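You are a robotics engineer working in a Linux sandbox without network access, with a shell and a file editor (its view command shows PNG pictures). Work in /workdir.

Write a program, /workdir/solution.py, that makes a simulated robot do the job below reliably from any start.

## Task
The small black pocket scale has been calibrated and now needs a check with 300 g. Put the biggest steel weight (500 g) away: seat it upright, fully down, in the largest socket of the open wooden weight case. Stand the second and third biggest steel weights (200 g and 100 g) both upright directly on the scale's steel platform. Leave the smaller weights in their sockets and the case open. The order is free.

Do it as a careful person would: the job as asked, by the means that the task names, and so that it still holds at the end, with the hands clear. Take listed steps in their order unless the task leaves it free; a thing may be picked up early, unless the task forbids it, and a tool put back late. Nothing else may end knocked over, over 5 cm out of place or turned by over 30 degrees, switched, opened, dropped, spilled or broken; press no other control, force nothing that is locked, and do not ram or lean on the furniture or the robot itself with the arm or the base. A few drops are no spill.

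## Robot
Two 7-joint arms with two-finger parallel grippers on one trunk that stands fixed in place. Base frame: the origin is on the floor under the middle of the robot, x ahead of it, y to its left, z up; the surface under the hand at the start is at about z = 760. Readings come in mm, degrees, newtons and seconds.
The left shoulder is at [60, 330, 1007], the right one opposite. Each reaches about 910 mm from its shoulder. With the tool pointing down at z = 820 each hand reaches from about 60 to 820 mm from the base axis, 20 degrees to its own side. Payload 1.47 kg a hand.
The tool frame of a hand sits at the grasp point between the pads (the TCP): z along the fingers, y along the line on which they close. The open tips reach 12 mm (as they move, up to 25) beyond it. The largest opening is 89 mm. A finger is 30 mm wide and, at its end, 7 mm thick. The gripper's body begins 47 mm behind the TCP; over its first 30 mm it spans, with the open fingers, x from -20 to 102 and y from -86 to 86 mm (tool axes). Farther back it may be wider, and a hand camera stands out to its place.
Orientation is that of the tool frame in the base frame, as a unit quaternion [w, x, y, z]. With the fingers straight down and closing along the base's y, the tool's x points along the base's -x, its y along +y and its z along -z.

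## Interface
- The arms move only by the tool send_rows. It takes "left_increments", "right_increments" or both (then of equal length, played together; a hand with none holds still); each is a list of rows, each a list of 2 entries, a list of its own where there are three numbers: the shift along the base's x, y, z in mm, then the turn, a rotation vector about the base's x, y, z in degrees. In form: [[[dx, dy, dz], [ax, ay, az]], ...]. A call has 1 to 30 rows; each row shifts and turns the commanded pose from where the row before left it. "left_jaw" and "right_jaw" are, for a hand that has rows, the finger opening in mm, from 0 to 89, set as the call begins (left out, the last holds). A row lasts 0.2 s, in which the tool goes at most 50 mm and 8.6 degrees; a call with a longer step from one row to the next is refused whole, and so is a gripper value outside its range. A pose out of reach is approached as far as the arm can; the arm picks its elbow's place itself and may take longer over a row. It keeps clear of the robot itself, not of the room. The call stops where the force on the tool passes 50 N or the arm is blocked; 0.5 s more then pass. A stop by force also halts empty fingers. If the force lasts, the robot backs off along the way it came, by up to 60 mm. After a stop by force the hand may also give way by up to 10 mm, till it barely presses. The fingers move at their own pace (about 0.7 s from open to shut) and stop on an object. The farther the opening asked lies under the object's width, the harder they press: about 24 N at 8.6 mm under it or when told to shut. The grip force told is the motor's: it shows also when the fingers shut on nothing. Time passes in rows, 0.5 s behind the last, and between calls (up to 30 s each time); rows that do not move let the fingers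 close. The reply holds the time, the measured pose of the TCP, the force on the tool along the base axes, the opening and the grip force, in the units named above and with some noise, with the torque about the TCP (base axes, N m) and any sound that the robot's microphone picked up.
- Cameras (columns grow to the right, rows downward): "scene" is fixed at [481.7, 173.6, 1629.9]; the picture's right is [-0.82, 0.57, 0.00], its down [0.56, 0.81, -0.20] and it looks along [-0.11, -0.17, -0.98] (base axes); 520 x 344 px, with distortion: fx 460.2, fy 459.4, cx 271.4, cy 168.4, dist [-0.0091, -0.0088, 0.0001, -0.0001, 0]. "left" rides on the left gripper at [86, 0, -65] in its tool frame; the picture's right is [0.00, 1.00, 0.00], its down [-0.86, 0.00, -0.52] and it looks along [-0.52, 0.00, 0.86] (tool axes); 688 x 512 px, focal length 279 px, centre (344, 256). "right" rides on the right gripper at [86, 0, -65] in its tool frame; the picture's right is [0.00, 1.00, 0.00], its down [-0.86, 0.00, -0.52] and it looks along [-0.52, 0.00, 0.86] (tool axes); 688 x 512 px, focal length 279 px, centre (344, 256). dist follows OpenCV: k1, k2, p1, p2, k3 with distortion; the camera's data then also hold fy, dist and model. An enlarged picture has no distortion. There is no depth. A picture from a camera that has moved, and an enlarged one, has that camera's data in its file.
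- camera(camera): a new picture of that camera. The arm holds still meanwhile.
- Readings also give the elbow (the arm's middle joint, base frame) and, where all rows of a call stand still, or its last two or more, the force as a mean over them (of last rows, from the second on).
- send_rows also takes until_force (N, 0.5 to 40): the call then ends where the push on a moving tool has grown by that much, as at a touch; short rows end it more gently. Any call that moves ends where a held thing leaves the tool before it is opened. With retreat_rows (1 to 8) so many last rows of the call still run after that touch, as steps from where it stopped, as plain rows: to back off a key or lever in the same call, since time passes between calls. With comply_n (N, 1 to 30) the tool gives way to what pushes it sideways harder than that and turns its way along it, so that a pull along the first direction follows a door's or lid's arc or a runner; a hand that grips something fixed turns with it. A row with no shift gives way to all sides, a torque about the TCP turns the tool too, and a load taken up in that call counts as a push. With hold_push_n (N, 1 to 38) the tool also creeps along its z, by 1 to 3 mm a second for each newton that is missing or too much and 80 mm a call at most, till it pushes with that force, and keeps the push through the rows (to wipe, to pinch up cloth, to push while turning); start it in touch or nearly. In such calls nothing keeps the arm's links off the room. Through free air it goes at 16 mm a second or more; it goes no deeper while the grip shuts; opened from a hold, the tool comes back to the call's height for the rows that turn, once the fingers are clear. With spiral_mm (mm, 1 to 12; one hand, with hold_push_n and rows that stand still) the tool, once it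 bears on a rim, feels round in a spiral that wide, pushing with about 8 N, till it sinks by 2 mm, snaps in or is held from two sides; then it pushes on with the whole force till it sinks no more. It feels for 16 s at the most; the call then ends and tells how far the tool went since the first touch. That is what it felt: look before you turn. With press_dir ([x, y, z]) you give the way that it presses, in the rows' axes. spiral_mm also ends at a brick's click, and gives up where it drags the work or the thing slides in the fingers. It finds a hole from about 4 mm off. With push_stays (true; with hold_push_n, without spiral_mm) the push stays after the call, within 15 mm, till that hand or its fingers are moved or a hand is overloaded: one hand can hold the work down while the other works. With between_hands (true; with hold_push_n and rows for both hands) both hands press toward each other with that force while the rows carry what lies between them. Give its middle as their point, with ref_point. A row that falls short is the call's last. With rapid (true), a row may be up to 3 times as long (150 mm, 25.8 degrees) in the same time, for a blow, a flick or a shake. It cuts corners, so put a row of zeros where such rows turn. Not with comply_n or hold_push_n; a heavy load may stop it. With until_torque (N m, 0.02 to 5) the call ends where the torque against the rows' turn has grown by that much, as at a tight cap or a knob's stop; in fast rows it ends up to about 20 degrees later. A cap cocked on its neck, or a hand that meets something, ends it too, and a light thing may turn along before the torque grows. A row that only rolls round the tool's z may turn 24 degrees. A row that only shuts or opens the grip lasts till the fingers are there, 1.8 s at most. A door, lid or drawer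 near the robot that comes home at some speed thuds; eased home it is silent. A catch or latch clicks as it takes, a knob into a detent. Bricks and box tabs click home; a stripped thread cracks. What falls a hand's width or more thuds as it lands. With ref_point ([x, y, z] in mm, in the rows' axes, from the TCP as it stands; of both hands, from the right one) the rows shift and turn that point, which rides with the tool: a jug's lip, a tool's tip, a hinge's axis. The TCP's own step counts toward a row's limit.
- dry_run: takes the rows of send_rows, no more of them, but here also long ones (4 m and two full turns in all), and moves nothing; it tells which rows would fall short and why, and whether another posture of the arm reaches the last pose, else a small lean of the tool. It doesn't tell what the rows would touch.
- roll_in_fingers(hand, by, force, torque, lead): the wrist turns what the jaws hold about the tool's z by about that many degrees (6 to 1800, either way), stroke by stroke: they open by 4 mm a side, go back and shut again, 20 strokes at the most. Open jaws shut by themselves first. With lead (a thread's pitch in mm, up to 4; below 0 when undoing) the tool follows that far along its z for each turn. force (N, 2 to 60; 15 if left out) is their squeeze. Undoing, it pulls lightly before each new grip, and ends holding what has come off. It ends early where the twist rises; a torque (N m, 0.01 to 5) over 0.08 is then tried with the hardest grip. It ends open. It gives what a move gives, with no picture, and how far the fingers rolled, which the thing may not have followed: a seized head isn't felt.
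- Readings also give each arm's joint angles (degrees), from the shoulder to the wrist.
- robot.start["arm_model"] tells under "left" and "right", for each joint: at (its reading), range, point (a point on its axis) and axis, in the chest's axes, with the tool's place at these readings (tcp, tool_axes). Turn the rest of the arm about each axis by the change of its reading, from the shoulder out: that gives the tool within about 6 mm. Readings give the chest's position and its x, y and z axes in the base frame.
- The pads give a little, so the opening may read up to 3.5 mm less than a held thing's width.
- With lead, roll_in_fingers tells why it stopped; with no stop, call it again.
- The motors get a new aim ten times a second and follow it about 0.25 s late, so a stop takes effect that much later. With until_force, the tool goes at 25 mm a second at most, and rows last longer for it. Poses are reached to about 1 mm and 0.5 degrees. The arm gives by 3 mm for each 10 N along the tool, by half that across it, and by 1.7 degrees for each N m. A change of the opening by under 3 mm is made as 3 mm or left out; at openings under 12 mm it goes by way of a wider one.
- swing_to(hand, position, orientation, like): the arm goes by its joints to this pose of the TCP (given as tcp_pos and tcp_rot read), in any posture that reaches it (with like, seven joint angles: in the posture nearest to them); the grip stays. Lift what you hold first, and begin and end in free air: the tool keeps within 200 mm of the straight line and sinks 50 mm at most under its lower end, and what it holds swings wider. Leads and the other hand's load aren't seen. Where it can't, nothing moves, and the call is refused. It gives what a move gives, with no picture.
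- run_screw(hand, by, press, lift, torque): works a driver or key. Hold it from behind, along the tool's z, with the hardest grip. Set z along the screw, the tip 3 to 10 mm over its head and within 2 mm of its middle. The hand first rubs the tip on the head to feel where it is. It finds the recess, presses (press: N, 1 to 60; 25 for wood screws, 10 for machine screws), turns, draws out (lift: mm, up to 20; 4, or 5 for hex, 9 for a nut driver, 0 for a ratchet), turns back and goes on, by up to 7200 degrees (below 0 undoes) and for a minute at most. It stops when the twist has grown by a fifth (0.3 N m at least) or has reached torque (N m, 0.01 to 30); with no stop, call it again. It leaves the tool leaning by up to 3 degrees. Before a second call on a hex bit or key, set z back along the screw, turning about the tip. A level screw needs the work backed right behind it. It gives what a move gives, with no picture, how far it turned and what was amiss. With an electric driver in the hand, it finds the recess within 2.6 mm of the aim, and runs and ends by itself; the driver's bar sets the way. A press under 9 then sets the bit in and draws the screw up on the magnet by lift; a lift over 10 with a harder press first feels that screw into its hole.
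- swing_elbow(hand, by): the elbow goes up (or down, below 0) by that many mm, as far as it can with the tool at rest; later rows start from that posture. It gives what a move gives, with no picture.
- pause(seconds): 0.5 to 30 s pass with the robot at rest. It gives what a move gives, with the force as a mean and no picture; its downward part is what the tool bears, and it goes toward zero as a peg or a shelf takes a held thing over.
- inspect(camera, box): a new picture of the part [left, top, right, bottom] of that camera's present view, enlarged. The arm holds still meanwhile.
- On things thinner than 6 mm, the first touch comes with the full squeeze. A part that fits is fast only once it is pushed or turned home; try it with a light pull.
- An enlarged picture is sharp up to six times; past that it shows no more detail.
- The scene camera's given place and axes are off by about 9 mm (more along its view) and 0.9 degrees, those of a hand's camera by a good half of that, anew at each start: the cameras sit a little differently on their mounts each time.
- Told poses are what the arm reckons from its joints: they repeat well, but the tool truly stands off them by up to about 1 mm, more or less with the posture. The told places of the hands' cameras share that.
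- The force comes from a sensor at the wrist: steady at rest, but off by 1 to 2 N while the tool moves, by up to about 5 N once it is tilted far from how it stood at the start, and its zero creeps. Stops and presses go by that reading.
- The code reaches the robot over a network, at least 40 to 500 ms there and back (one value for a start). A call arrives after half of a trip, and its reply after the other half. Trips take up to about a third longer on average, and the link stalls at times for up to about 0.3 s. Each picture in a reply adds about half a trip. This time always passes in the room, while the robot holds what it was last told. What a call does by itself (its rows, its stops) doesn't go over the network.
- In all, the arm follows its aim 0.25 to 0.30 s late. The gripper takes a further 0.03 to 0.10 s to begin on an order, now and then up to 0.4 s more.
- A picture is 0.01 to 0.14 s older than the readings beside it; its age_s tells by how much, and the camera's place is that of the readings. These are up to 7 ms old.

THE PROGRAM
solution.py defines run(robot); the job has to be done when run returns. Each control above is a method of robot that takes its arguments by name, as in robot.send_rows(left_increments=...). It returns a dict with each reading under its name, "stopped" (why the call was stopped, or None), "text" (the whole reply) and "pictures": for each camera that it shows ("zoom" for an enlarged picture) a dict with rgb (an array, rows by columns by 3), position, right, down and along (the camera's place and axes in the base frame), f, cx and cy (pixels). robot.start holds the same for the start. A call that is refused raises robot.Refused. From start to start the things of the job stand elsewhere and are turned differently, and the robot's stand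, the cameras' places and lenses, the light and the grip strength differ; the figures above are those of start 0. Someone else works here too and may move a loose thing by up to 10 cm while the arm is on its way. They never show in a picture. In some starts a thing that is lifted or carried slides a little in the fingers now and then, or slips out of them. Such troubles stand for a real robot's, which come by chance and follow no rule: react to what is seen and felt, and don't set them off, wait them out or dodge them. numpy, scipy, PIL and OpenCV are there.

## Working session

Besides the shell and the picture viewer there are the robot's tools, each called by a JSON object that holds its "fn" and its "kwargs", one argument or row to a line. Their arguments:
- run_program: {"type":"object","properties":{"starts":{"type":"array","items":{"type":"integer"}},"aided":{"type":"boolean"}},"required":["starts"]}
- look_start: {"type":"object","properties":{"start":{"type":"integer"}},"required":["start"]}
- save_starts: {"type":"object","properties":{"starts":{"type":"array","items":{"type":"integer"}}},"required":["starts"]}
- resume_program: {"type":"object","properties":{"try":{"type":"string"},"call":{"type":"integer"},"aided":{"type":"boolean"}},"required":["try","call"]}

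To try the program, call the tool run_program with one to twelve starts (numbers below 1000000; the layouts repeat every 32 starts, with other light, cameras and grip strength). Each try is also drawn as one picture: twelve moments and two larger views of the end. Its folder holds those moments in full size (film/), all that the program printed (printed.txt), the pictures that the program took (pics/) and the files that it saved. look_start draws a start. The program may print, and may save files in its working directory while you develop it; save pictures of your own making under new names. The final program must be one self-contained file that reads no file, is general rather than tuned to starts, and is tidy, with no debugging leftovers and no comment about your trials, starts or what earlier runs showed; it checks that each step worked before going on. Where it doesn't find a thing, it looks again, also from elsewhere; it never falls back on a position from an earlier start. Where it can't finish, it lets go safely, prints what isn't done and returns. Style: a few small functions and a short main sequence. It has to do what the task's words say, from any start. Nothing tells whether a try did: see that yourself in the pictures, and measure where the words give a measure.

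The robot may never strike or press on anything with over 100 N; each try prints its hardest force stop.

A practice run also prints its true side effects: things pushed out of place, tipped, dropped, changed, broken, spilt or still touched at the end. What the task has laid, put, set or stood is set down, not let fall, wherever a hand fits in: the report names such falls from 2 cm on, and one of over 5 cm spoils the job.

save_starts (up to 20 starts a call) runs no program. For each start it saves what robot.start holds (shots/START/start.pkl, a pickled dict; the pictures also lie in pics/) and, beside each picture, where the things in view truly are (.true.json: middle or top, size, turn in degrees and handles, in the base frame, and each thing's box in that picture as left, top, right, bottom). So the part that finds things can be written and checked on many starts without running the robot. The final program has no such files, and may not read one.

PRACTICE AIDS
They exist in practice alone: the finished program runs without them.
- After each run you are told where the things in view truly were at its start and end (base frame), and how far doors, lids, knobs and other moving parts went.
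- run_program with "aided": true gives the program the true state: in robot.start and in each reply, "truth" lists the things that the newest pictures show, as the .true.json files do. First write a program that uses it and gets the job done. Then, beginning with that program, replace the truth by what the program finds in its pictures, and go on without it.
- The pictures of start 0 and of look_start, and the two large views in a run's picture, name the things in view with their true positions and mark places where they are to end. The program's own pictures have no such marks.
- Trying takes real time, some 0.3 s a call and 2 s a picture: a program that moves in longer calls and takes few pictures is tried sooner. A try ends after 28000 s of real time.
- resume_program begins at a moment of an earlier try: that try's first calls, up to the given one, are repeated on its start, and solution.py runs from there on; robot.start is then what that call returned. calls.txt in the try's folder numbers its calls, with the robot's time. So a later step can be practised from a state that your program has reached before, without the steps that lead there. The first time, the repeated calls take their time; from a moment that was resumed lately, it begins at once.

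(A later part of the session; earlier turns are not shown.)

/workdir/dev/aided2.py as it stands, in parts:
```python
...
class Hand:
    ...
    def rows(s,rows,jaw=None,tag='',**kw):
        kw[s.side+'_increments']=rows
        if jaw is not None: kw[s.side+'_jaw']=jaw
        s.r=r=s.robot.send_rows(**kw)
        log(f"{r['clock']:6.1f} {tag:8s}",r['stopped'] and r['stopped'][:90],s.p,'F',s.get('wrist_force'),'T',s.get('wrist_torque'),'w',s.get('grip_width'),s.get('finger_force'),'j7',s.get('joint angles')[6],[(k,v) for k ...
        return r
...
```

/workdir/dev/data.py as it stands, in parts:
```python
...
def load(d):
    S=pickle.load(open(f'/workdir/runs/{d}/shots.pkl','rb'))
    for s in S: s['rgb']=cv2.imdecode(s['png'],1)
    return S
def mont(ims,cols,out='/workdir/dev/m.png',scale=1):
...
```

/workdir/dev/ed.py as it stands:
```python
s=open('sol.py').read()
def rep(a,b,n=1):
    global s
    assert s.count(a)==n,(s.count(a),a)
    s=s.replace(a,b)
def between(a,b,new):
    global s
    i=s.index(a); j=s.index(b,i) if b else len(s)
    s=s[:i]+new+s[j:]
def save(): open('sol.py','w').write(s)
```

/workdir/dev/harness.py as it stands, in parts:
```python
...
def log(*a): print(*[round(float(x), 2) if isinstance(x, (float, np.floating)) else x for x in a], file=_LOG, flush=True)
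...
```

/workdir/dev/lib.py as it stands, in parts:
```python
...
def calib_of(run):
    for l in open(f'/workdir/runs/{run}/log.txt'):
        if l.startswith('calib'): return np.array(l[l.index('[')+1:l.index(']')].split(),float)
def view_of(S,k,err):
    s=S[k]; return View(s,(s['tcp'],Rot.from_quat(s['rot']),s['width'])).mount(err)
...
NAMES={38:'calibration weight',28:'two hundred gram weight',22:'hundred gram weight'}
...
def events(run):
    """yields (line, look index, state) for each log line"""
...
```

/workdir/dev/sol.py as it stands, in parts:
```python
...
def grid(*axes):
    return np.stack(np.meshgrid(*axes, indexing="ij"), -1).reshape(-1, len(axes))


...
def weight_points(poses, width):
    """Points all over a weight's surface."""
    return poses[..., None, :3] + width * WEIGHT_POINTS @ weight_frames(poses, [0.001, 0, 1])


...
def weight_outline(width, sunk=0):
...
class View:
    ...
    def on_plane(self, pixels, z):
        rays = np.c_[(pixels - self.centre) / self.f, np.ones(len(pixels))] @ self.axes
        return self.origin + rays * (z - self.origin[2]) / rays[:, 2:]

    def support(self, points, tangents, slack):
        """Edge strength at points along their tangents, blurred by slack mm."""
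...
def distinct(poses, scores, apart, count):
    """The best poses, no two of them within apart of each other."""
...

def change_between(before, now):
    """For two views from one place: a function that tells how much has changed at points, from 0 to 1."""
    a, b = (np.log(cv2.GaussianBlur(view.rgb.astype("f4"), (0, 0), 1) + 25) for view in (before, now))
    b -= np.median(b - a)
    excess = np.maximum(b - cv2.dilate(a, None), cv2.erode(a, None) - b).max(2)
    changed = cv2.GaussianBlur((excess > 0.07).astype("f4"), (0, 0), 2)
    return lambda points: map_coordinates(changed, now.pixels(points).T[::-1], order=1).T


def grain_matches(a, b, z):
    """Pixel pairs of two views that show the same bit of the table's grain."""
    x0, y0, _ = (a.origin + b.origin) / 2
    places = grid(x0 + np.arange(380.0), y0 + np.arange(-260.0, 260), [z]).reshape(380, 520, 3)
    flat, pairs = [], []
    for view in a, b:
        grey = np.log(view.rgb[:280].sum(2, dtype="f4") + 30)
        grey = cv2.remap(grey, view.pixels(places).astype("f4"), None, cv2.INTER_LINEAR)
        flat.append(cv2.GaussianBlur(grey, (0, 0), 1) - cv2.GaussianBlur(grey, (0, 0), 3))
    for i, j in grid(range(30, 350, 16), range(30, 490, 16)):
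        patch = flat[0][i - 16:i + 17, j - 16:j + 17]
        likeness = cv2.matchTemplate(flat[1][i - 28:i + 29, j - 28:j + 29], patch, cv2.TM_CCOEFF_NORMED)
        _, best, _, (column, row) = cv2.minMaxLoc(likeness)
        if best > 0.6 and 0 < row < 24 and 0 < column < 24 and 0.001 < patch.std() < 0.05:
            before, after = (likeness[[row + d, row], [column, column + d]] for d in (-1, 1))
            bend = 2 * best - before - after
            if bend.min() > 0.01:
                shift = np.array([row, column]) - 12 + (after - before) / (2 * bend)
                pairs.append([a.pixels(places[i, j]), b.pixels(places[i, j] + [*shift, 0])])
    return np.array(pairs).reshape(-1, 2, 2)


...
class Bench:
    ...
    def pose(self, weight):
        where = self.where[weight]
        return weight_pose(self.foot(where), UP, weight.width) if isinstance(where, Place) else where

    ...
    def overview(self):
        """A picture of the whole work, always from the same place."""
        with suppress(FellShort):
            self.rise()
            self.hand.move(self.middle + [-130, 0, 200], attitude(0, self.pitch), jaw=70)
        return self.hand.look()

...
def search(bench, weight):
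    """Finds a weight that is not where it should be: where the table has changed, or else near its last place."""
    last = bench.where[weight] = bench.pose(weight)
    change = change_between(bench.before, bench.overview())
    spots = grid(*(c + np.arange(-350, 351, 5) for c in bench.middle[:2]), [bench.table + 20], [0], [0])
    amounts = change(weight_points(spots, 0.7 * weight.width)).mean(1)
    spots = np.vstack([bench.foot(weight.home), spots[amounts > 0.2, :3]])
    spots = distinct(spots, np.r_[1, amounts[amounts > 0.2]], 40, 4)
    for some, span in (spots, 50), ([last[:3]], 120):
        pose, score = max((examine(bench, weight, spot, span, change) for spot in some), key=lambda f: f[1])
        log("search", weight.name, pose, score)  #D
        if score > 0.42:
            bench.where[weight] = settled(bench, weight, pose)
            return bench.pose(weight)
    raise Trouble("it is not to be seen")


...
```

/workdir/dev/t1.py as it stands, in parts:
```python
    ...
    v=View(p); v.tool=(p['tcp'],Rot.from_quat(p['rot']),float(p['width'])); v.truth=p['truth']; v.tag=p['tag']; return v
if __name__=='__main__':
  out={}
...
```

```bash
cd /workdir/dev; cat data.py | head -40; cat > t17.py <<'E'
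from lib import *
import pickle
# dataset of searches: (run, weight, before index, overview index, examine view indices, truth, bench state)
import copy
D=[]
for run in sorted(glob.glob('/workdir/runs/021_*')):
    run=run.split('/')[-1]; looks=[]
    for l,k,b in events(run):
        if l.startswith('examine'):
            D.append(dict(run=run,k=k,w=l.split()[1],line=l,scale=b.things['scale'].pose.copy(),case=b.things['case'].pose.copy(),table=b.table))
print(len(D)); pickle.dump(D,open('exam.pkl','wb'))
for r in set(d['run'] for d in D): print(r,sum(d['run']==r for d in D))
E
python t17.py; grep -n "look\|examine\|search\|TROUBLE" ../runs/021_start16/log.txt | sed -n 75,130p | cut -c1-120
```

```text
import pickle,cv2,numpy as np,glob
def load(d):
    S=pickle.load(open(f'/workdir/runs/{d}/shots.pkl','rb'))
    for s in S: s['rgb']=cv2.imdecode(s['png'],1)
    return S
def mont(ims,cols,out='/workdir/dev/m.png',scale=1):
    ims=[cv2.resize(i,None,fx=scale,fy=scale,interpolation=cv2.INTER_AREA if scale<1 else cv2.INTER_CUBIC) for i in ims]
    w=max(i.shape[1] for i in ims);h=max(i.shape[0] for i in ims)
    W=np.zeros((h*((len(ims)+cols-1)//cols),w*cols,3),np.uint8)
    for k,i in enumerate(ims):
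        if i.ndim==2: i=np.dstack([i]*3)
        W[(k//cols)*h:(k//cols)*h+i.shape[0],(k%cols)*w:(k%cols)*w+i.shape[1]]=i
    cv2.imwrite(out,W[...,::-1])
280
021_start7 104
021_start16 52
021_start3 102
021_start1 22
280:examine 200 g [ 667.14 -152.67  808.07   56.77   -0.28] 0.57 0.0 [ 713.16 -144.38  780.87]
281:search 200 g [ 612.22 -114.02  783.91    0.1     0.61] 0.8
287:   look 58
294:   look 59
301:   look 60
315:   look 61
319:   look 62
321:   look 63
327:   look 64
333:TROUBLE 100 g it slipped in the fingers
337:   look 65
339:   look 66
341:   look 67
346:   look 68
349:examine 100 g [ 674.02 -178.15  787.3    -0.69    0.46] 0.56 0.0 [ 672.26 -177.73  768.87]
352:   look 69
357:   look 70
367:   look 71
370:examine 100 g [ 780.39 -377.48  779.42   42.58   -1.19] 0.3 0.07 [ 788.16 -369.38  780.87]
372:   look 72
377:   look 73
387:   look 74
390:examine 100 g [ 819.52 -361.28  779.13   45.79    0.46] 0.44 0.1 [ 783.16 -314.38  780.87]
392:   look 75
395:   look 76
401:   look 77
404:examine 100 g [ 674.21 -177.62  786.63   -0.58   -0.16] 0.31 0.0 [ 753.16 -154.38  780.87]
405:search 100 g [ 674.02 -178.15  787.3    -0.69    0.46] 0.56
409:   look 78
416:   look 79
420:TROUBLE 100 g it slipped in the fingers
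425:   look 80
427:   look 81
429:   look 82
435:   look 83
438:examine 100 g [ 676.7  -177.47  802.25   35.51    1.5 ] 0.48 0.01 [ 672.4  -177.48  768.87]
440:   look 84
442:   look 85
444:   look 86
447:examine 100 g [931.21  71.01 784.16  30.51  -4.32] 0.52 0.0 [878.16 125.62 780.87]
449:   look 87
451:   look 88
453:   look 89
456:examine 100 g [1027.26   27.31  783.03   23.79    4.4 ] 0.27 0.0 [973.16 -14.38 780.87]
458:   look 90
460:   look 91
462:   look 92
465:examine 100 g [940.99  84.68 784.03  30.75  -3.51] 0.54 0.0 [898.16  80.62 780.87]
466:search 100 g [940.99  84.68 784.03  30.75  -3.51] 0.54
677:TROUBLE 100 g the fingers find no room around it
679:   look 93
681:   look 94
683:   look 95
689:   look 96
692:examine 100 g [ 666.34 -144.74  810.85   35.04   -0.74] 0.51 0.0 [ 672.26 -178.32  768.87]
694:   look 97
```

```bash
cd /workdir/dev; cat > t18.py <<'E'
from lib import *
S=data.load('021_start16')
data.mont([S[k]['rgb'] for k in (61,80,81,82,83,93)],3,scale=0.85)
for k in (61,80,93): print(S[k]['tcp'],S[k]['rot'])
E
python t18.py; sed -n 316,320p ../runs/021_start16/log.txt | cut -c1-200; sed -n 420,425p ../runs/021_start16/log.txt | cut -c1-200
```

```text
[668.9  80.8 935.5] [0.   0.98 0.   0.22]
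[ 548.4  -24.9 1073.2] [0.   0.98 0.   0.22]
[ 547.9  -24.6 1073. ] [ 0.    0.98 -0.    0.21]
find scale [670.79  80.76 760.87   0.03] 1.2
sight 200 g [699.72  79.15 806.23   0.     0.  ] [-3.07 -1.63] 0.93
    429.4 send_ r [548.0, -24.6, 1073.5] F [-0.4, -0.9, 0.0] w 70.3 J -37 16 82 102 -37 61 -123 {'right_jaw': 70} 
   look 62
    432.6 send_ r [638.2, -178.5, 935.1] F [-0.2, -0.7, 0.1] w 70.3 J -44 28 67 113 -52 40 -129 {'right_jaw': 70} 
TROUBLE 100 g it slipped in the fingers
    554.8 send_ r [611.5, -131.9, 923.7] F [0.0, -0.9, -0.5] w 0.0 J -37 25 64 116 -52 40 -122 {'until_force': 14} 
      TRUE hundred gram weight [621. -99. 771.] 179.0 90
    556.0 send_ r [610.8, -132.2, 935.8] F [0.2, -0.5, -0.2] w 0.0 J -39 24 66 115 -50 40 -124  
    558.2 send_ r [548.4, -24.9, 1073.2] F [0.4, -0.8, -0.6] w 70.0 J -34 13 78 102 -34 60 -125 {'right_jaw': 70} 
   look 80
```

View /workdir/dev/m.png

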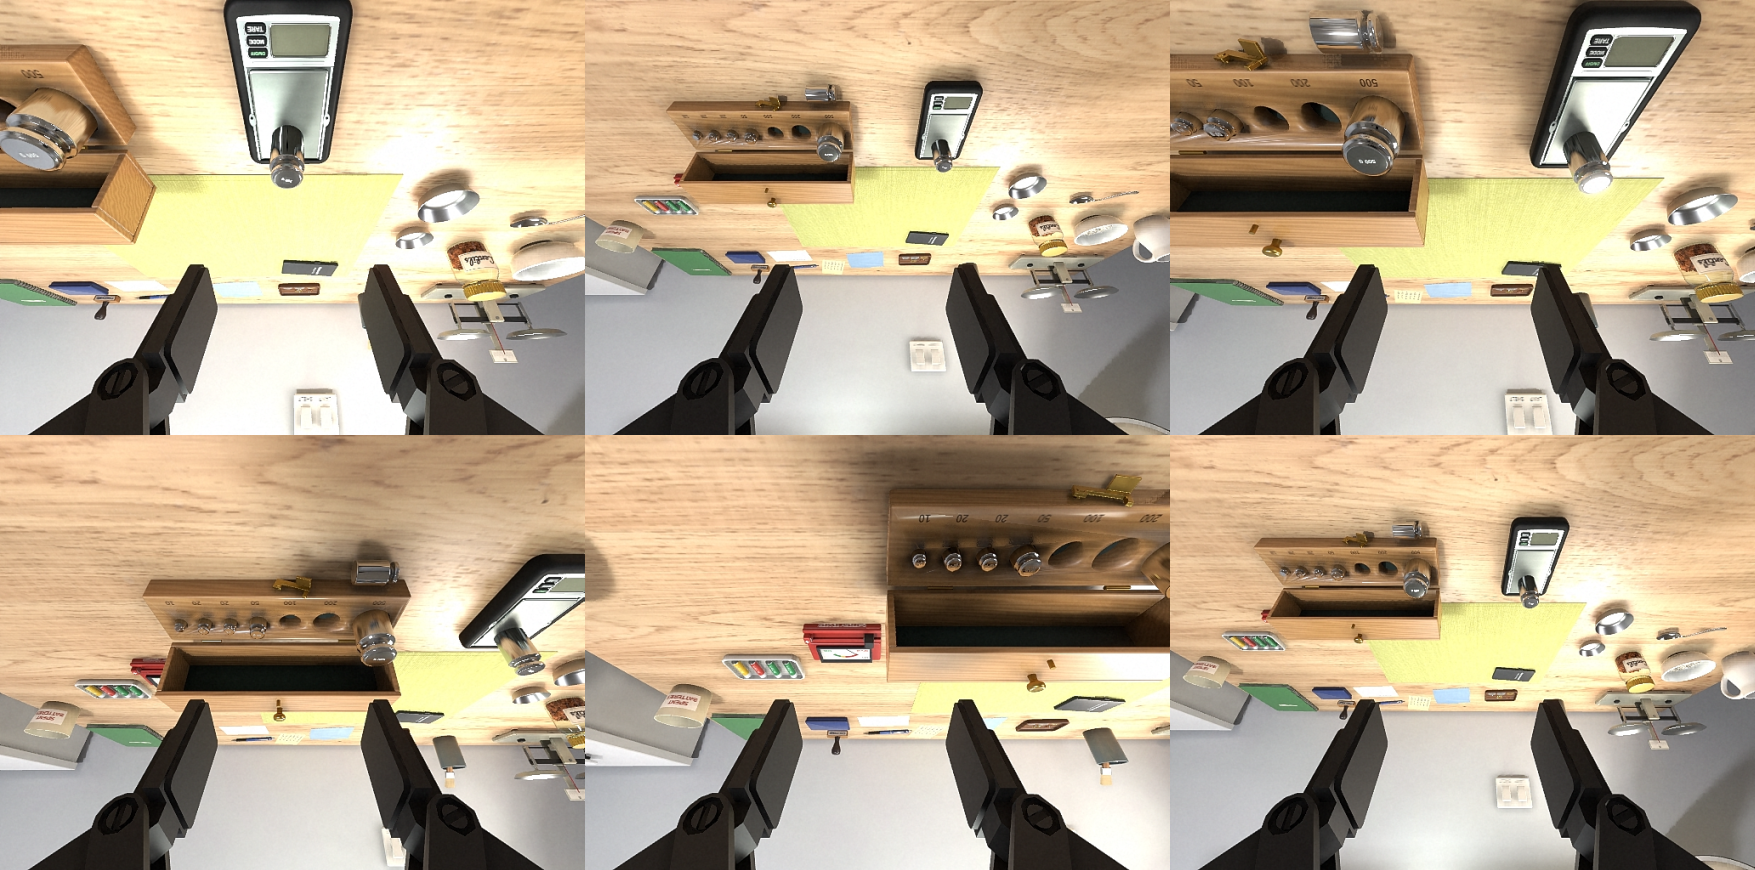

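```bash
cd /workdir/dev; cat > t18.py <<'E'
from lib import *
S=data.load('021_start16')
def ch(a,b):
    a, b = (np.log(cv2.GaussianBlur(v.astype("f4"), (0, 0), 1) + 25) for v in (a,b))
    print(np.median(b-a,(0,1)))
    b -= np.median(b - a)
    excess = np.maximum(b - cv2.dilate(a, None), cv2.erode(a, None) - b).max(2)
    return np.uint8(np.clip(excess/0.2,0,1)*255)
data.mont([S[62]['rgb'][:330],S[80]['rgb'][:330],ch(S[62]['rgb'],S[80]['rgb'])[:330],ch(S[62]['rgb'],S[93]['rgb'])[:330]],2,scale=1.1)
E
python t18.py
```

```text
[-0.08 -0.08 -0.08]
[-0.06 -0.06 -0.07]
```

View /workdir/dev/m.png

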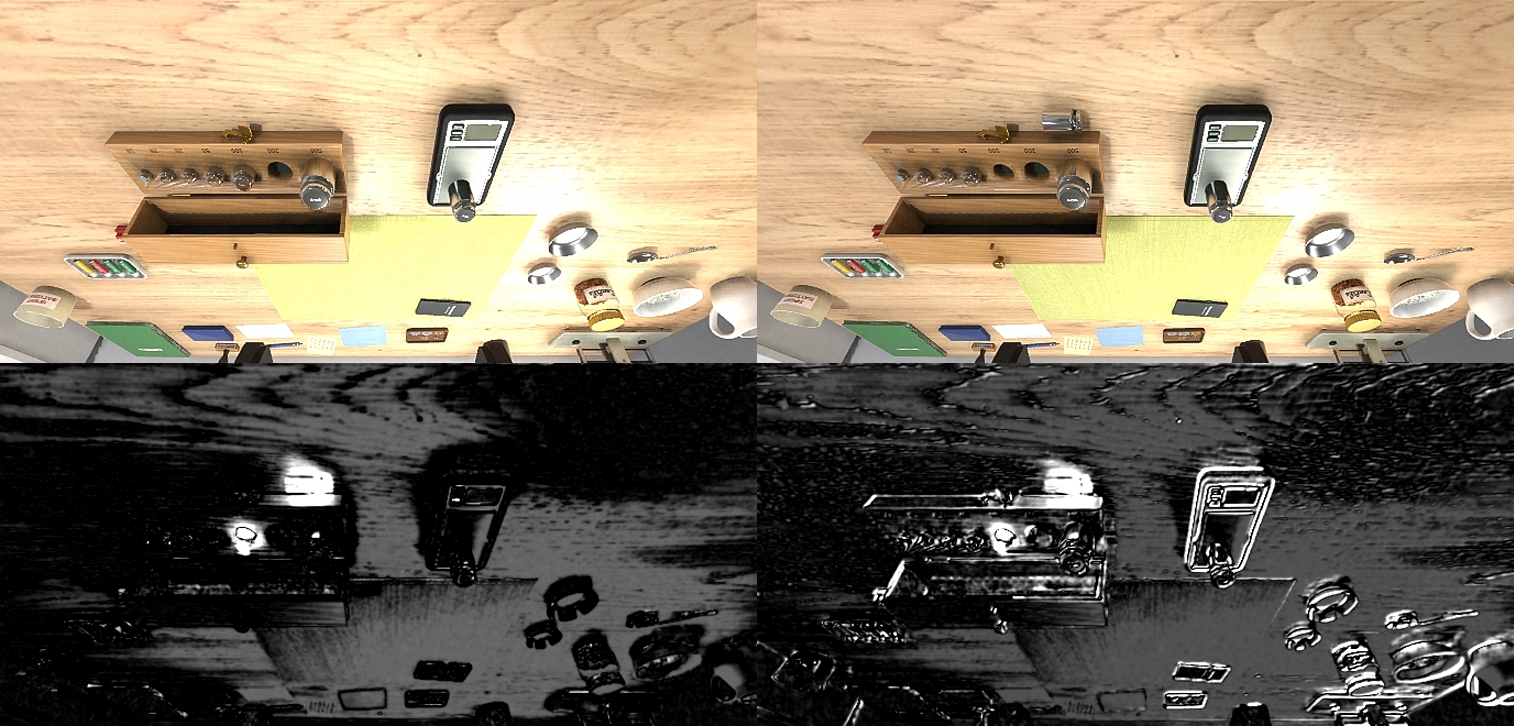

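```bash
cd /workdir/dev; cat > t19.py <<'E'
from lib import *
import pickle
D=pickle.load(open('exam.pkl','rb')); W={'500':38,'200':28,'100':22}
cur=None; rows=[]
for d in D:
    if d['run']!=cur: cur=d['run']; S=data.load(cur); err=calib_of(cur)
    l=d['line']; pose=np.array(l[l.index('[')+1:l.index(']')].split(),float); sc=float(l[l.index(']')+1:].split()[0])
    if sc<0.4: continue
    w=W[d['w']]; views=[view_of(S,k,err) for k in range(d['k']-2,d['k']+1)]
    t=S[d['k']]['truth'][NAMES[w]]; ok=np.linalg.norm(t['c']-pose[:3])<5
    G=[]
    for v in views:
        p,tg,seen=weight_outline(w)(pose[None],v); s=v.support(p,tg,0.03)[0]
        G.append([s[:8].mean(),s[8:16].mean(),np.average(s[16:],weights=seen[0,16:])]+[s[16+11*i:27+11*i].mean() for i in range(5)]+[np.mean([s[16+11*i:27+11*i][[0,1,2,8,9,10]].mean() for i in range(5)])])
    G=np.mean(G,0); rows.append((ok,sc,w,t.get('tilt',0),*G))
R=np.array(rows); np.save('rows.npy',R)
for ok in 1,0:
    r=R[R[:,0]==ok]; print('ok',ok,len(r))
    for name,m in (('all',r[:,0]>-1),('lying',r[:,3]>20)):
        print(name,m.sum()); print(np.percentile(np.c_[r[m][:,1],r[m][:,4:6].mean(1),r[m][:,4:6].min(1),r[m][:,6:]],[0,10,50,90,100],axis=0))
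E
python t19.py
```

```text
ok 1 79
all 79
[[ 0.4   0.27  0.1   0.37  0.07 -0.11  0.31 -0.1   0.32  0.21]
 [ 0.44  0.46  0.2   0.42  0.26  0.19  0.41  0.21  0.45  0.28]
 [ 0.49  0.6   0.47  0.49  0.48  0.3   0.54  0.34  0.61  0.43]
 [ 0.77  0.99  0.85  0.74  0.94  0.72  0.75  0.6   0.83  0.63]
 [ 0.88  1.2   1.03  0.82  1.31  1.    0.91  0.84  1.01  0.75]]
lying 52
[[ 0.4   0.27  0.1   0.37  0.2  -0.11  0.39 -0.1   0.36  0.21]
 [ 0.42  0.46  0.18  0.4   0.27  0.16  0.43  0.19  0.47  0.26]
 [ 0.47  0.58  0.45  0.47  0.44  0.26  0.52  0.29  0.59  0.36]
 [ 0.59  0.69  0.65  0.56  0.67  0.37  0.67  0.46  0.8   0.48]
 [ 0.67  1.19  1.03  0.61  1.19  0.49  0.84  0.5   0.87  0.63]]
ok 0 97
all 97
[[ 0.4  -0.41 -0.51  0.3  -0.03 -0.07  0.18  0.28 -0.08  0.27]
 [ 0.41 -0.19 -0.26  0.54  0.02  0.08  0.3   0.43  0.52  0.44]
 [ 0.45 -0.05 -0.11  0.62  0.31  0.43  0.75  0.64  0.81  0.53]
 [ 0.57  0.09  0.04  0.72  0.63  0.74  1.02  0.94  1.26  0.7 ]
 [ 0.7   1.28  1.03  0.82  1.03  1.07  1.69  1.74  1.54  0.8 ]]
lying 83
[[ 0.4  -0.33 -0.51  0.3  -0.03 -0.07  0.18  0.28 -0.08  0.27]
 [ 0.41 -0.17 -0.23  0.54  0.02  0.08  0.27  0.44  0.52  0.44]
 [ 0.45 -0.06 -0.12  0.62  0.33  0.43  0.74  0.65  0.81  0.52]
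 [ 0.54  0.08  0.03  0.67  0.56  0.74  0.93  1.05  1.14  0.66]
 [ 0.7   1.28  1.03  0.81  1.03  1.07  1.66  1.74  1.49  0.8 ]]
```

```bash
cd /workdir/dev; for r in 021_start1 021_start7 021_start3 021_start16; do echo == $r; grep -n "^load 500\|^rim\|^lower\|did not go down\|^sight 500\|^grasp\|TRUE calib" ../runs/$r/log.txt | sed 's/  */ /g' | awk -v RS='\n' '{print}' | grep -B9 -A1 "did not go down" | cut -c1-110 | head -48; done
```

```text
== 021_start1
209:grasp 2.5 [-15. 0.09 0. ] [-3.88 -0.01 27.19] 52 38
214:sight 500 g [548.02 -20. 792.07 0. 0. ] [0.08 0.11] 0.8
219: TRUE calibration weight [549. -20. 804.] -69.0 0
221:load 500 g [-0.61 0.08 0. 0. ] 0.66
224: TRUE calibration weight [ 624. -127. 828.] -69.0 0
226:load 500 g [0.27 0.46 0. 0. ] 0.75
228:rim [0.18 0.18] 1.08
231: TRUE calibration weight [ 625. -129. 820.] -69.0 0
233:lower [ 1.32 -1.34 20.43]
234:TROUBLE 500 g it did not go down in its place
236: TRUE calibration weight [ 624. -128. 837.] -69.0 0
== 021_start7
169: TRUE calibration weight [513. 213. 795.] -1.0 90
171:load 500 g [ 0.73 -5.01 -2.42 3.17] 0.46
174: TRUE calibration weight [553. 178. 836.] 93.0 30
176: TRUE calibration weight [569. 152. 834.] -175.0 3
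178:load 500 g [ 0. -0.04 0. 0. ] 0.63
180:rim [ 0.04 -0.22] 1.18
183: TRUE calibration weight [569. 151. 825.] -175.0 3
185: TRUE calibration weight [569. 151. 820.] -175.0 2
186:lower [ 1.23 -0.66 17.56]
187:TROUBLE 500 g it did not go down in its place
189: TRUE calibration weight [569. 151. 842.] -175.0 2
191:load 500 g [0.11 0.26 0. 0. ] 0.6
194: TRUE calibration weight [567. 152. 841.] -175.0 2
196:load 500 g [-0.82 0.03 0. 0. ] 0.62
198:rim [-0.04 0.08] 1.29
201: TRUE calibration weight [568. 153. 824.] -175.0 2
203: TRUE calibration weight [568. 153. 819.] -175.0 1
204:lower [ 0.59 0.31 17.15]
205:TROUBLE 500 g it did not go down in its place
207: TRUE calibration weight [568. 153. 852.] -175.0 1
209:load 500 g [-0.61 1.22 0. 0. ] 0.58
212: TRUE calibration weight [566. 153. 850.] -176.0 1
214:load 500 g [0.25 0.19 0. 0. ] 0.59
216:rim [ 0.1 -0.05] 1.38
219: TRUE calibration weight [566. 153. 824.] -176.0 1
221: TRUE calibration weight [566. 154. 819.] -176.0 1
222:lower [-0.61 -0.27 18.66]
223:TROUBLE 500 g it did not go down in its place
225: TRUE calibration weight [566. 154. 860.] -176.0 1
--
286:sight 500 g [573.48 238.65 793.82 0. 0. ] [-2.07 0.2 ] 0.74
291: TRUE calibration weight [576. 238. 803.] -175.0 0
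293:load 500 g [-0.2 -1.37 1.86 -0.14] 0.64
296: TRUE calibration weight [572. 153. 829.] -175.0 0
298:load 500 g [ 0.14 -0.06 0. 0. ] 0.68
300:rim [ 0.2 -0.14] 1.16
303: TRUE calibration weight [571. 153. 821.] -175.0 0
305: TRUE calibration weight [572. 153. 819.] -175.0 0
306:lower [-0.19 0.38 18.26]
307:TROUBLE 500 g it did not go down in its place
309: TRUE calibration weight [572. 153. 840.] -175.0 1
== 021_start3
183:sight 500 g [450.95 90.62 814.43 0. 0. ] [ 0.01 -0.06] 1.02
188: TRUE calibration weight [450. 91. 824.] -90.0 0
190:load 500 g [ 0.07 -0.46 0. 0. ] 0.69
193: TRUE calibration weight [441. -32. 828.] -90.0 0
195: TRUE calibration weight [439. -71. 828.] -90.0 0
197:load 500 g [0.02 0.6 0. 0. ] 0.74
199:rim [0.09 0.97] 1.13
202: TRUE calibration weight [438. -70. 820.] -90.0 0
204:lower [-1.49 0.93 19.74]
205:TROUBLE 500 g it did not go down in its place
207: TRUE calibration weight [438. -70. 839.] -90.0 0
== 021_start16
```

```bash
cd /workdir/dev; sed -n 212,245p ../runs/021_start1/log.txt | sed 's/  */ /g' | cut -c1-150; echo; sed -n 186,212p ../runs/021_start3/log.txt | sed 's/  */ /g' | cut -c1-150
```

```text
 278.2 send_ r [544.1, -20.2, 862.8] F [-0.8, 0.3, -0.2] w 52.0 J 57 21 -24 114 -1 34 -144 {'until_force': 6} 
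 look 54
sight 500 g [548.02 -20. 792.07 0. 0. ] [0.08 0.11] 0.8
 279.4 send_ r [544.1, -20.2, 862.7] F [-0.6, 0.2, -0.2] w 52.0 J 57 21 -24 114 -1 34 -144 {'until_force': 6} 
 283.0 send_ r [544.4, -20.2, 818.7] F [-0.9, 0.2, -0.4] w 52.0 J 57 26 -23 116 2 28 -145 {'until_force': 4} 
 284.3 send_ r [544.4, -20.5, 818.7] F [-1.2, -0.3, 0.1] w 37.6 J 57 26 -23 116 3 28 -145 {'right_jaw': 0.0} 
 285.5 send_ r [544.1, -20.0, 829.2] F [-0.9, 0.5, -5.2] w 37.6 J 57 25 -23 116 2 29 -145 {'until_force': 14} 
 TRUE calibration weight [549. -20. 804.] -69.0 0
 look 55
load 500 g [-0.61 0.08 0. 0. ] 0.66
carry 0.01 27 [655, 726]
 292.9 send_ r [619.2, -127.7, 853.3] F [-0.9, 0.1, -5.3] w 37.6 J 42 24 -23 111 7 32 -163 {'until_force': 6} 
 TRUE calibration weight [ 624. -127. 828.] -69.0 0
 look 56
load 500 g [0.27 0.46 0. 0. ] 0.75
find case [ 619.63 -226.66 759.01 0.17] 0.61
rim [0.18 0.18] 1.08
 294.6 send_ r [619.4, -128.8, 852.7] F [-1.1, 0.3, -4.9] w 37.6 J 42 24 -23 112 7 32 -163 {'until_force': 6} 
 295.5 send_ r [619.8, -128.6, 845.5] F [-0.9, 0.2, -5.0] w 37.6 J 42 25 -22 112 8 31 -163 {'until_force': 3} 
 TRUE calibration weight [ 625. -129. 820.] -69.0 0
 297.2 send_ r [619.7, -128.6, 844.6] F [-0.3, 0.2, -3.0] w 37.6 J 42 25 -22 112 8 31 -163 {'until_force': 3} stopped in row 5 (right hand): the force
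lower [ 1.32 -1.34 20.43]
TROUBLE 500 g it did not go down in its place
 298.6 send_ r [619.2, -128.3, 863.0] F [-0.5, 0.0, -5.3] w 37.6 J 42 23 -23 111 6 33 -162 {'until_force': 14} 
 TRUE calibration weight [ 624. -128. 837.] -69.0 0
 look 57
load 500 g [ 0.29 -0.12 0. 0. ] 0.72
carry -0.0 1 [90, 1407]
 300.0 send_ r [618.7, -127.0, 863.6] F [-0.4, 0.1, -5.2] w 37.6 J 42 23 -23 111 6 34 -162 {'until_force': 6} 
 look 58
load 500 g [-0.38 -0.29 0. 0. ] 0.72
find case [ 619.36 -226.49 759.01 0.21] 0.65
rim [0.22 0.11] 1.27
 301.7 send_ r [618.5, -127.1, 863.4] F [-0.5, 0.0, -5.4] w 37.6 J 42 23 -23 111 6 34 -162 {'until_force': 6} 

 204.5 send_ r [446.5, 90.5, 840.9] F [0.5, 0.3, 0.3] w 38.0 J 9 31 46 110 -48 47 -97 {'right_jaw': 0.0} 
 205.7 send_ r [446.4, 90.7, 851.0] F [-0.1, 0.0, -4.7] w 38.0 J 9 30 47 110 -47 48 -98 {'until_force': 14} 
 TRUE calibration weight [450. 91. 824.] -90.0 0
 look 39
load 500 g [ 0.07 -0.46 0. 0. ] 0.69
carry 0.0 33 [892, 1523]
 213.4 send_ r [437.7, -31.7, 854.2] F [0.0, -0.3, -4.9] w 38.0 J -14 10 55 133 -33 33 -114 {'until_force': 6} 
 TRUE calibration weight [441. -32. 828.] -90.0 0
 215.7 send_ r [435.3, -71.2, 854.2] F [0.2, -0.2, -4.9] w 38.0 J -20 2 56 140 -22 28 -126 {'until_force': 6} 
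 TRUE calibration weight [439. -71. 828.] -90.0 0
 look 40
load 500 g [0.02 0.6 0. 0. ] 0.74
find case [ 439.48 -171.05 760.37 0.54] 0.62
rim [0.09 0.97] 1.13
 217.4 send_ r [434.1, -70.5, 853.3] F [0.0, 0.0, -4.6] w 38.0 J -20 2 56 140 -22 28 -125 {'until_force': 6} 
 218.3 send_ r [434.4, -70.4, 846.8] F [0.4, 0.3, -4.6] w 38.0 J -19 4 56 140 -26 28 -123 {'until_force': 3} 
 TRUE calibration weight [438. -70. 820.] -90.0 0
 219.8 send_ r [435.2, -70.1, 845.5] F [-0.2, 0.1, -3.2] w 38.0 J -19 4 55 140 -26 28 -122 {'until_force': 3} stopped in row 5 (right hand): the force
lower [-1.49 0.93 19.74]
TROUBLE 500 g it did not go down in its place
 221.2 send_ r [434.8, -70.2, 865.1] F [0.5, 0.0, -5.0] w 38.0 J -20 -1 56 140 -16 30 -130 {'until_force': 14} 
 TRUE calibration weight [438. -70. 839.] -90.0 0
 look 41
load 500 g [ 0. -0.42 0. 0. ] 0.65
carry 0.0 1 [90, 1341]
 222.6 send_ r [436.4, -71.9, 865.7] F [0.3, 0.3, -4.6] w 38.0 J -20 -1 56 140 -16 30 -131 {'until_force': 6} 
 TRUE calibration weight [440. -72. 839.] -90.0 0
```

```bash
cd /workdir/dev; for r in ../runs/02[01]_* ../runs/01[78]_*; do echo $(basename $r) $(grep "^lower" $r/log.txt | sed 's/lower//; s/  */ /g'); done
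```

```text
020_start15 [ 0.33 0.07 -0.88] [-2.11 1.88 0.83] [0.08 1.18 0.9 ]
020_start9 [ 0.29 -0.05 -0.8 ] [ 1.88 0.04 -0.68] [0.44 1.52 0.64]
021_start1 [ 1.32 -1.34 20.43] [0.2 0.47 0.52] [ 0.79 -0.25 -0.19] [0.46 0.86 1.56]
021_start16 [ 0.84 0.07 -0.38] [-1.92 -1.46 -0.65] [ 0.74 -0.22 -0.63] [ 0.55 -0.12 -1.48]
021_start3 [-1.49 0.93 19.74] [ 0.07 0.88 -0.81]
021_start7 [ 1.23 -0.66 17.56] [ 0.59 0.31 17.15] [-0.61 -0.27 18.66] [-0.14 0.41 -2.26] [-0.19 0.38 18.26] [ 0.41 0.1 -1.45]
017_start10
018_start10 [ 1.31 -0.37 19.48] [-0.14 -0. 18.83] [-0.06 0.31 19.31] [ 0.42 0.17 18.41] [-0.32 -0.47 19.31] [ 0.08 0.36 19.3 ] [ 0.01 -0.16 18.65] [-0.28 0.29 19.06] [-0.46 -0.23 19.11] [ 0.49 0.26 19.21] [-0.18 0.11 18.72] [-0.22 -0.16 18.93] [-0.04 -0.07 19.28] [ 0.19 -0.02 18.56] [ 0.21 0.23 19.47] [ 0.09 -0.21 18.41] [-0.23 0.14 18.79] [ 0.49 0.02 19.53] [ 0.09 -0.08 18.77] [-0.49 -0.4 -0.06]
018_start30 [-0.17 0.23 19.53] [-0.71 -0.39 -0.7 ] [-0.67 0.37 0.59] [-0.19 0.14 -0.25]
018_start7 [ 0.38 -0.88 -0.32] [0.33 0.53 0.21] [ 0.35 -0.73 0.23]grep: ../runs/017_start10/log.txt: No such file or directory
```

```bash
cd /workdir/dev; cp sol.py sol_v3.py; cat > e.py <<'E'
exec(open('ed.py').read())
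between('def change_between','def grain_matches','''def change_between(before, now, z):
    """For two views from nearly one place: a function that tells how much has changed at points, from 0 to 1."""
    a, b = (np.log(cv2.GaussianBlur(view.rgb.astype("f4"), (0, 0), 1) + 25) for view in (before, now))
    pixels = grid(*map(range, b.shape[:2]))[:, ::-1]
    a = cv2.remap(a, before.pixels(now.on_plane(pixels, z)).reshape(len(b), -1, 2).astype("f4"), None, cv2.INTER_LINEAR)
    gain = np.median(b - a)
    a, b = (np.minimum(image, np.log(280) + min(gain, 0), dtype="f4") for image in (a + gain, b))
    excess = np.maximum(b - cv2.dilate(a, None), cv2.erode(a, None) - b).max(2)
    changed = cv2.GaussianBlur(np.clip(5 * excess - 0.2, 0, 1), (0, 0), 2)
    return lambda points: map_coordinates(changed, now.pixels(points).T[::-1], order=1).T


''')
rep("change_between(bench.before, bench.overview())","change_between(bench.before, bench.overview(), bench.table)")
save()
E
python e.py; cat > t20.py <<'E'
from lib import *
import pickle,copy
# all searches: before index, overview index, examine indices
def searches(run):
    lines=[]; ov=[]; before=None; prev=''; ex=[]; out=[]; mid=None
    S=data.load(run); err=calib_of(run)
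    # overviews are the looks taken from the overview's place
    P=np.array([s['tcp'] for s in S]); cand=[k for k in range(len(S)) if abs(P[k][2]-1073)<6 and abs(S[k]['width']-70)<2]
    for l,k,b in events(run):
        if l.startswith('examine'): ex.append(k)
        if l.startswith('search'):
            o=max(c for c in cand if c<ex[0]); out.append(dict(ov=o,ex=ex,w={'500':38,'200':28,'100':22}[l.split()[1]],scale=b.things['scale'].pose.copy(),case=b.things['case'].pose.copy(),table=b.table)); ex=[]
    used={s['ov'] for s in out}; befores=[c for c in cand if c not in used]
    for s in out: s['before']=max(c for c in befores if c<s['ov']); s['mid']=P[s['ov']]-[-130,0,200]
    return S,err,out
if __name__=='__main__':
  for run in sorted(glob.glob('/workdir/runs/021_*')):
    run=run.split('/')[-1]; S,err,out=searches(run); print(run,len(out))
    for s in out[:14]:
        w=s['w']; t=S[s['ex'][-1]]['truth'][NAMES[w]]
        change=change_between(view_of(S,s['before'],err),view_of(S,s['ov'],err),s['table'])
        spots = grid(*(c + np.arange(-350, 351, 5) for c in s['mid'][:2]), [s['table'] + 20], [0], [0])
        am = change(weight_points(spots, 0.7 * w)).mean(1)
        best=distinct(np.c_[spots[:,:2],am],am,np.array([40,40,9]),5)
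        print('  ',w,t['c'],t.get('tilt'),' '.join(f"({b[0]-t['c'][0]:.0f},{b[1]-t['c'][1]:.0f}) {b[2]:.2f}" for b in best))
E
python t20.py
```

```text
021_start1 6
   38 [631.  24. 814.] 0 (25,30) 0.77 (-20,10) 0.55 (70,40) 0.48 (25,-14) 0.32 (70,-4) 0.09
   38 [625. -77. 793.] 0 (-3,1) 1.00 (17,126) 0.96 (62,146) 0.72 (42,1) 0.62 (-48,1) 0.62
   38 [549. -20. 793.] 0 (93,69) 0.95 (13,4) 0.94 (138,89) 0.72 (-32,-6) 0.58 (48,59) 0.41
   28 [600. -47. 784.] 0 (-2,1) 0.99 (33,-124) 0.85 (-47,1) 0.32 (258,186) 0.19 (268,-209) 0.17
   22 [ 614. -211.  805.] 0 (8,5) 0.45 (64,85) 0.17 (-156,-195) 0.14 (54,265) 0.13 (28,-40) 0.11
   22 [ 568. -121.  779.] 0 (-0,10) 0.88 (60,-95) 0.76 (15,-35) 0.11 (70,-10) 0.08 (-140,175) 0.08
021_start16 13
   38 [677. -38. 793.] 0 (-4,-1) 1.00 (11,119) 0.99 (56,134) 0.84 (41,-1) 0.70 (-49,4) 0.57
   28 [ 673. -139.  790.] 0 (40,-21) 0.08 (95,-36) 0.06 (10,-136) 0.06 (-30,229) 0.05 (20,39) 0.05
   28 [ 612. -114.  784.] 0 (6,19) 0.93 (71,-21) 0.77 (16,199) 0.43 (16,-26) 0.37 (-39,4) 0.19
   22 [ 673. -178.  788.] 0 (39,-11) 0.08 (39,-66) 0.07 (49,269) 0.07 (44,99) 0.05 (79,224) 0.05
   22 [621. -99. 771.] 90 (-3,14) 0.96 (57,-86) 0.75 (12,-31) 0.21 (62,4) 0.10 (147,-196) 0.06
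   22 [621. -99. 771.] 90 (2,14) 0.97 (57,-86) 0.76 (-43,-276) 0.19 (12,-31) 0.18 (-83,-231) 0.17
   22 [648. -19. 771.] 90 (-16,-5) 0.99 (30,-165) 0.75 (124,-75) 0.08 (-116,-305) 0.08 (-26,115) 0.06
   22 [648. -19. 771.] 90 (-15,-5) 0.99 (30,-165) 0.76 (125,-75) 0.10 (75,-180) 0.10 (-120,80) 0.08
   22 [648. -19. 771.] 90 (-14,-5) 0.99 (31,-165) 0.78 (71,105) 0.11 (76,-180) 0.08 (66,-230) 0.06
   22 [648. -19. 771.] 90 (-14,-5) 0.99 (31,-165) 0.78 (76,-175) 0.08 (-119,120) 0.06 (-119,75) 0.04
   22 [672.  -7. 771.] 90 (-14,-2) 0.99 (6,-177) 0.77 (31,-2) 0.16 (46,93) 0.12 (51,-192) 0.09
   22 [670.  62. 801.] 0 (3,-1) 0.82 (8,-246) 0.78 (48,19) 0.24 (-142,39) 0.12 (-142,-1) 0.09
   22 [670.  62. 801.] 0 (8,4) 0.83 (8,-246) 0.78 (53,24) 0.28 (-137,44) 0.09 (53,-261) 0.08
021_start3 27
   38 [452.  95. 814.] 0 (7,12) 0.37 (52,22) 0.25 (237,-423) 0.10 (7,-258) 0.08 (-38,7) 0.07
   38 [450.  91. 814.] 0 (14,16) 0.55 (59,26) 0.40 (329,142) 0.26 (324,-318) 0.24 (-31,-4) 0.23
   28 [ 189. -477.   14.] 90 (255,354) 0.78 (600,779) 0.24 (325,409) 0.24 (540,724) 0.20 (280,309) 0.11
   28 [ 189. -477.   14.] 90 (255,354) 0.80 (600,694) 0.20 (345,404) 0.18 (300,344) 0.16 (555,689) 0.15
   28 [ 189. -477.   14.] 90 (255,354) 0.79 (300,349) 0.15 (290,304) 0.13 (40,344) 0.12 (40,299) 0.12
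   28 [ 189. -477.   14.] 90 (255,354) 0.78 (210,584) 0.44 (300,350) 0.20 (345,404) 0.14 (40,220) 0.12
   28 [ 189. -477.   14.] 90 (256,350) 0.77 (211,585) 0.42 (581,690) 0.16 (281,310) 0.12 (301,350) 0.12
   28 [ 189. -477.   14.] 90 (256,353) 0.81 (206,583) 0.43 (601,693) 0.31 (556,688) 0.30 (301,343) 0.17
   28 [ 189. -477.   14.] 90 (256,354) 0.78 (206,584) 0.41 (66,474) 0.28 (601,694) 0.20 (556,684) 0.16
   28 [ 189. -477.   14.] 90 (255,354) 0.78 (65,469) 0.55 (65,514) 0.45 (210,584) 0.39 (65,424) 0.38
   28 [ 189. -477.   14.] 90 (260,354) 0.75 (76,430) 0.62 (100,474) 0.57 (236,250) 0.51 (116,530) 0.42
   28 [ 189. -477.   14.] 90 (260,354) 0.75 (76,430) 0.62 (100,474) 0.57 (236,250) 0.51 (116,530) 0.42
   28 [ 189. -477.   14.] 90 (261,349) 0.75 (66,469) 0.61 (76,424) 0.47 (81,519) 0.44 (211,584) 0.41
   28 [ 189. -477.   14.] 90 (261,354) 0.75 (236,249) 0.67 (81,429) 0.60 (201,294) 0.47 (101,474) 0.47
021_start7 26
   38 [575. 241. 779.] 90 (-16,-11) 1.00 (14,84) 0.99 (60,104) 0.69 (-6,34) 0.63 (-30,79) 0.44
   38 [513. 212. 779.] 90 (-14,-6) 1.00 (66,109) 0.99 (111,129) 0.82 (-4,39) 0.43 (21,94) 0.41
   38 [576. 239. 793.] 0 (-2,2) 0.99 (13,87) 0.99 (58,107) 0.69 (-32,72) 0.65 (43,2) 0.64
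   28 [519.  95. 788.] 38 (-4,21) 0.90 (56,6) 0.78 (11,-24) 0.54 (331,-54) 0.23 (-49,6) 0.15
   28 [519.  95. 788.] 38 (0,21) 0.91 (55,6) 0.80 (10,-24) 0.50 (370,426) 0.49 (370,366) 0.43
   28 [519.  95. 788.] 38 (1,19) 0.91 (56,4) 0.79 (11,-26) 0.50 (376,424) 0.47 (331,394) 0.30
   28 [519.  95. 788.] 38 (0,20) 0.91 (55,5) 0.82 (10,-25) 0.47 (-45,10) 0.21 (105,70) 0.17
   28 [519.  95. 788.] 38 (-0,20) 0.91 (55,6) 0.78 (10,-24) 0.47 (360,426) 0.26 (405,450) 0.22
   28 [519.  95. 788.] 38 (0,20) 0.92 (65,15) 0.81 (15,-25) 0.56 (75,-30) 0.23 (-45,10) 0.19
   28 [519.  95. 788.] 38 (1,20) 0.91 (56,0) 0.80 (11,-24) 0.52 (361,426) 0.27 (-44,6) 0.24
   28 [519.  95. 788.] 38 (0,21) 0.91 (56,6) 0.79 (10,-24) 0.52 (410,451) 0.40 (366,421) 0.38
   28 [519.  95. 788.] 38 (-0,21) 0.92 (55,6) 0.79 (10,-24) 0.49 (-45,6) 0.20 (-145,326) 0.15
   28 [519.  95. 788.] 38 (-4,20) 0.90 (56,5) 0.79 (11,-25) 0.50 (411,455) 0.32 (366,425) 0.31
   28 [519.  95. 788.] 38 (1,20) 0.90 (56,5) 0.80 (11,-25) 0.48 (361,425) 0.24 (411,455) 0.23
```

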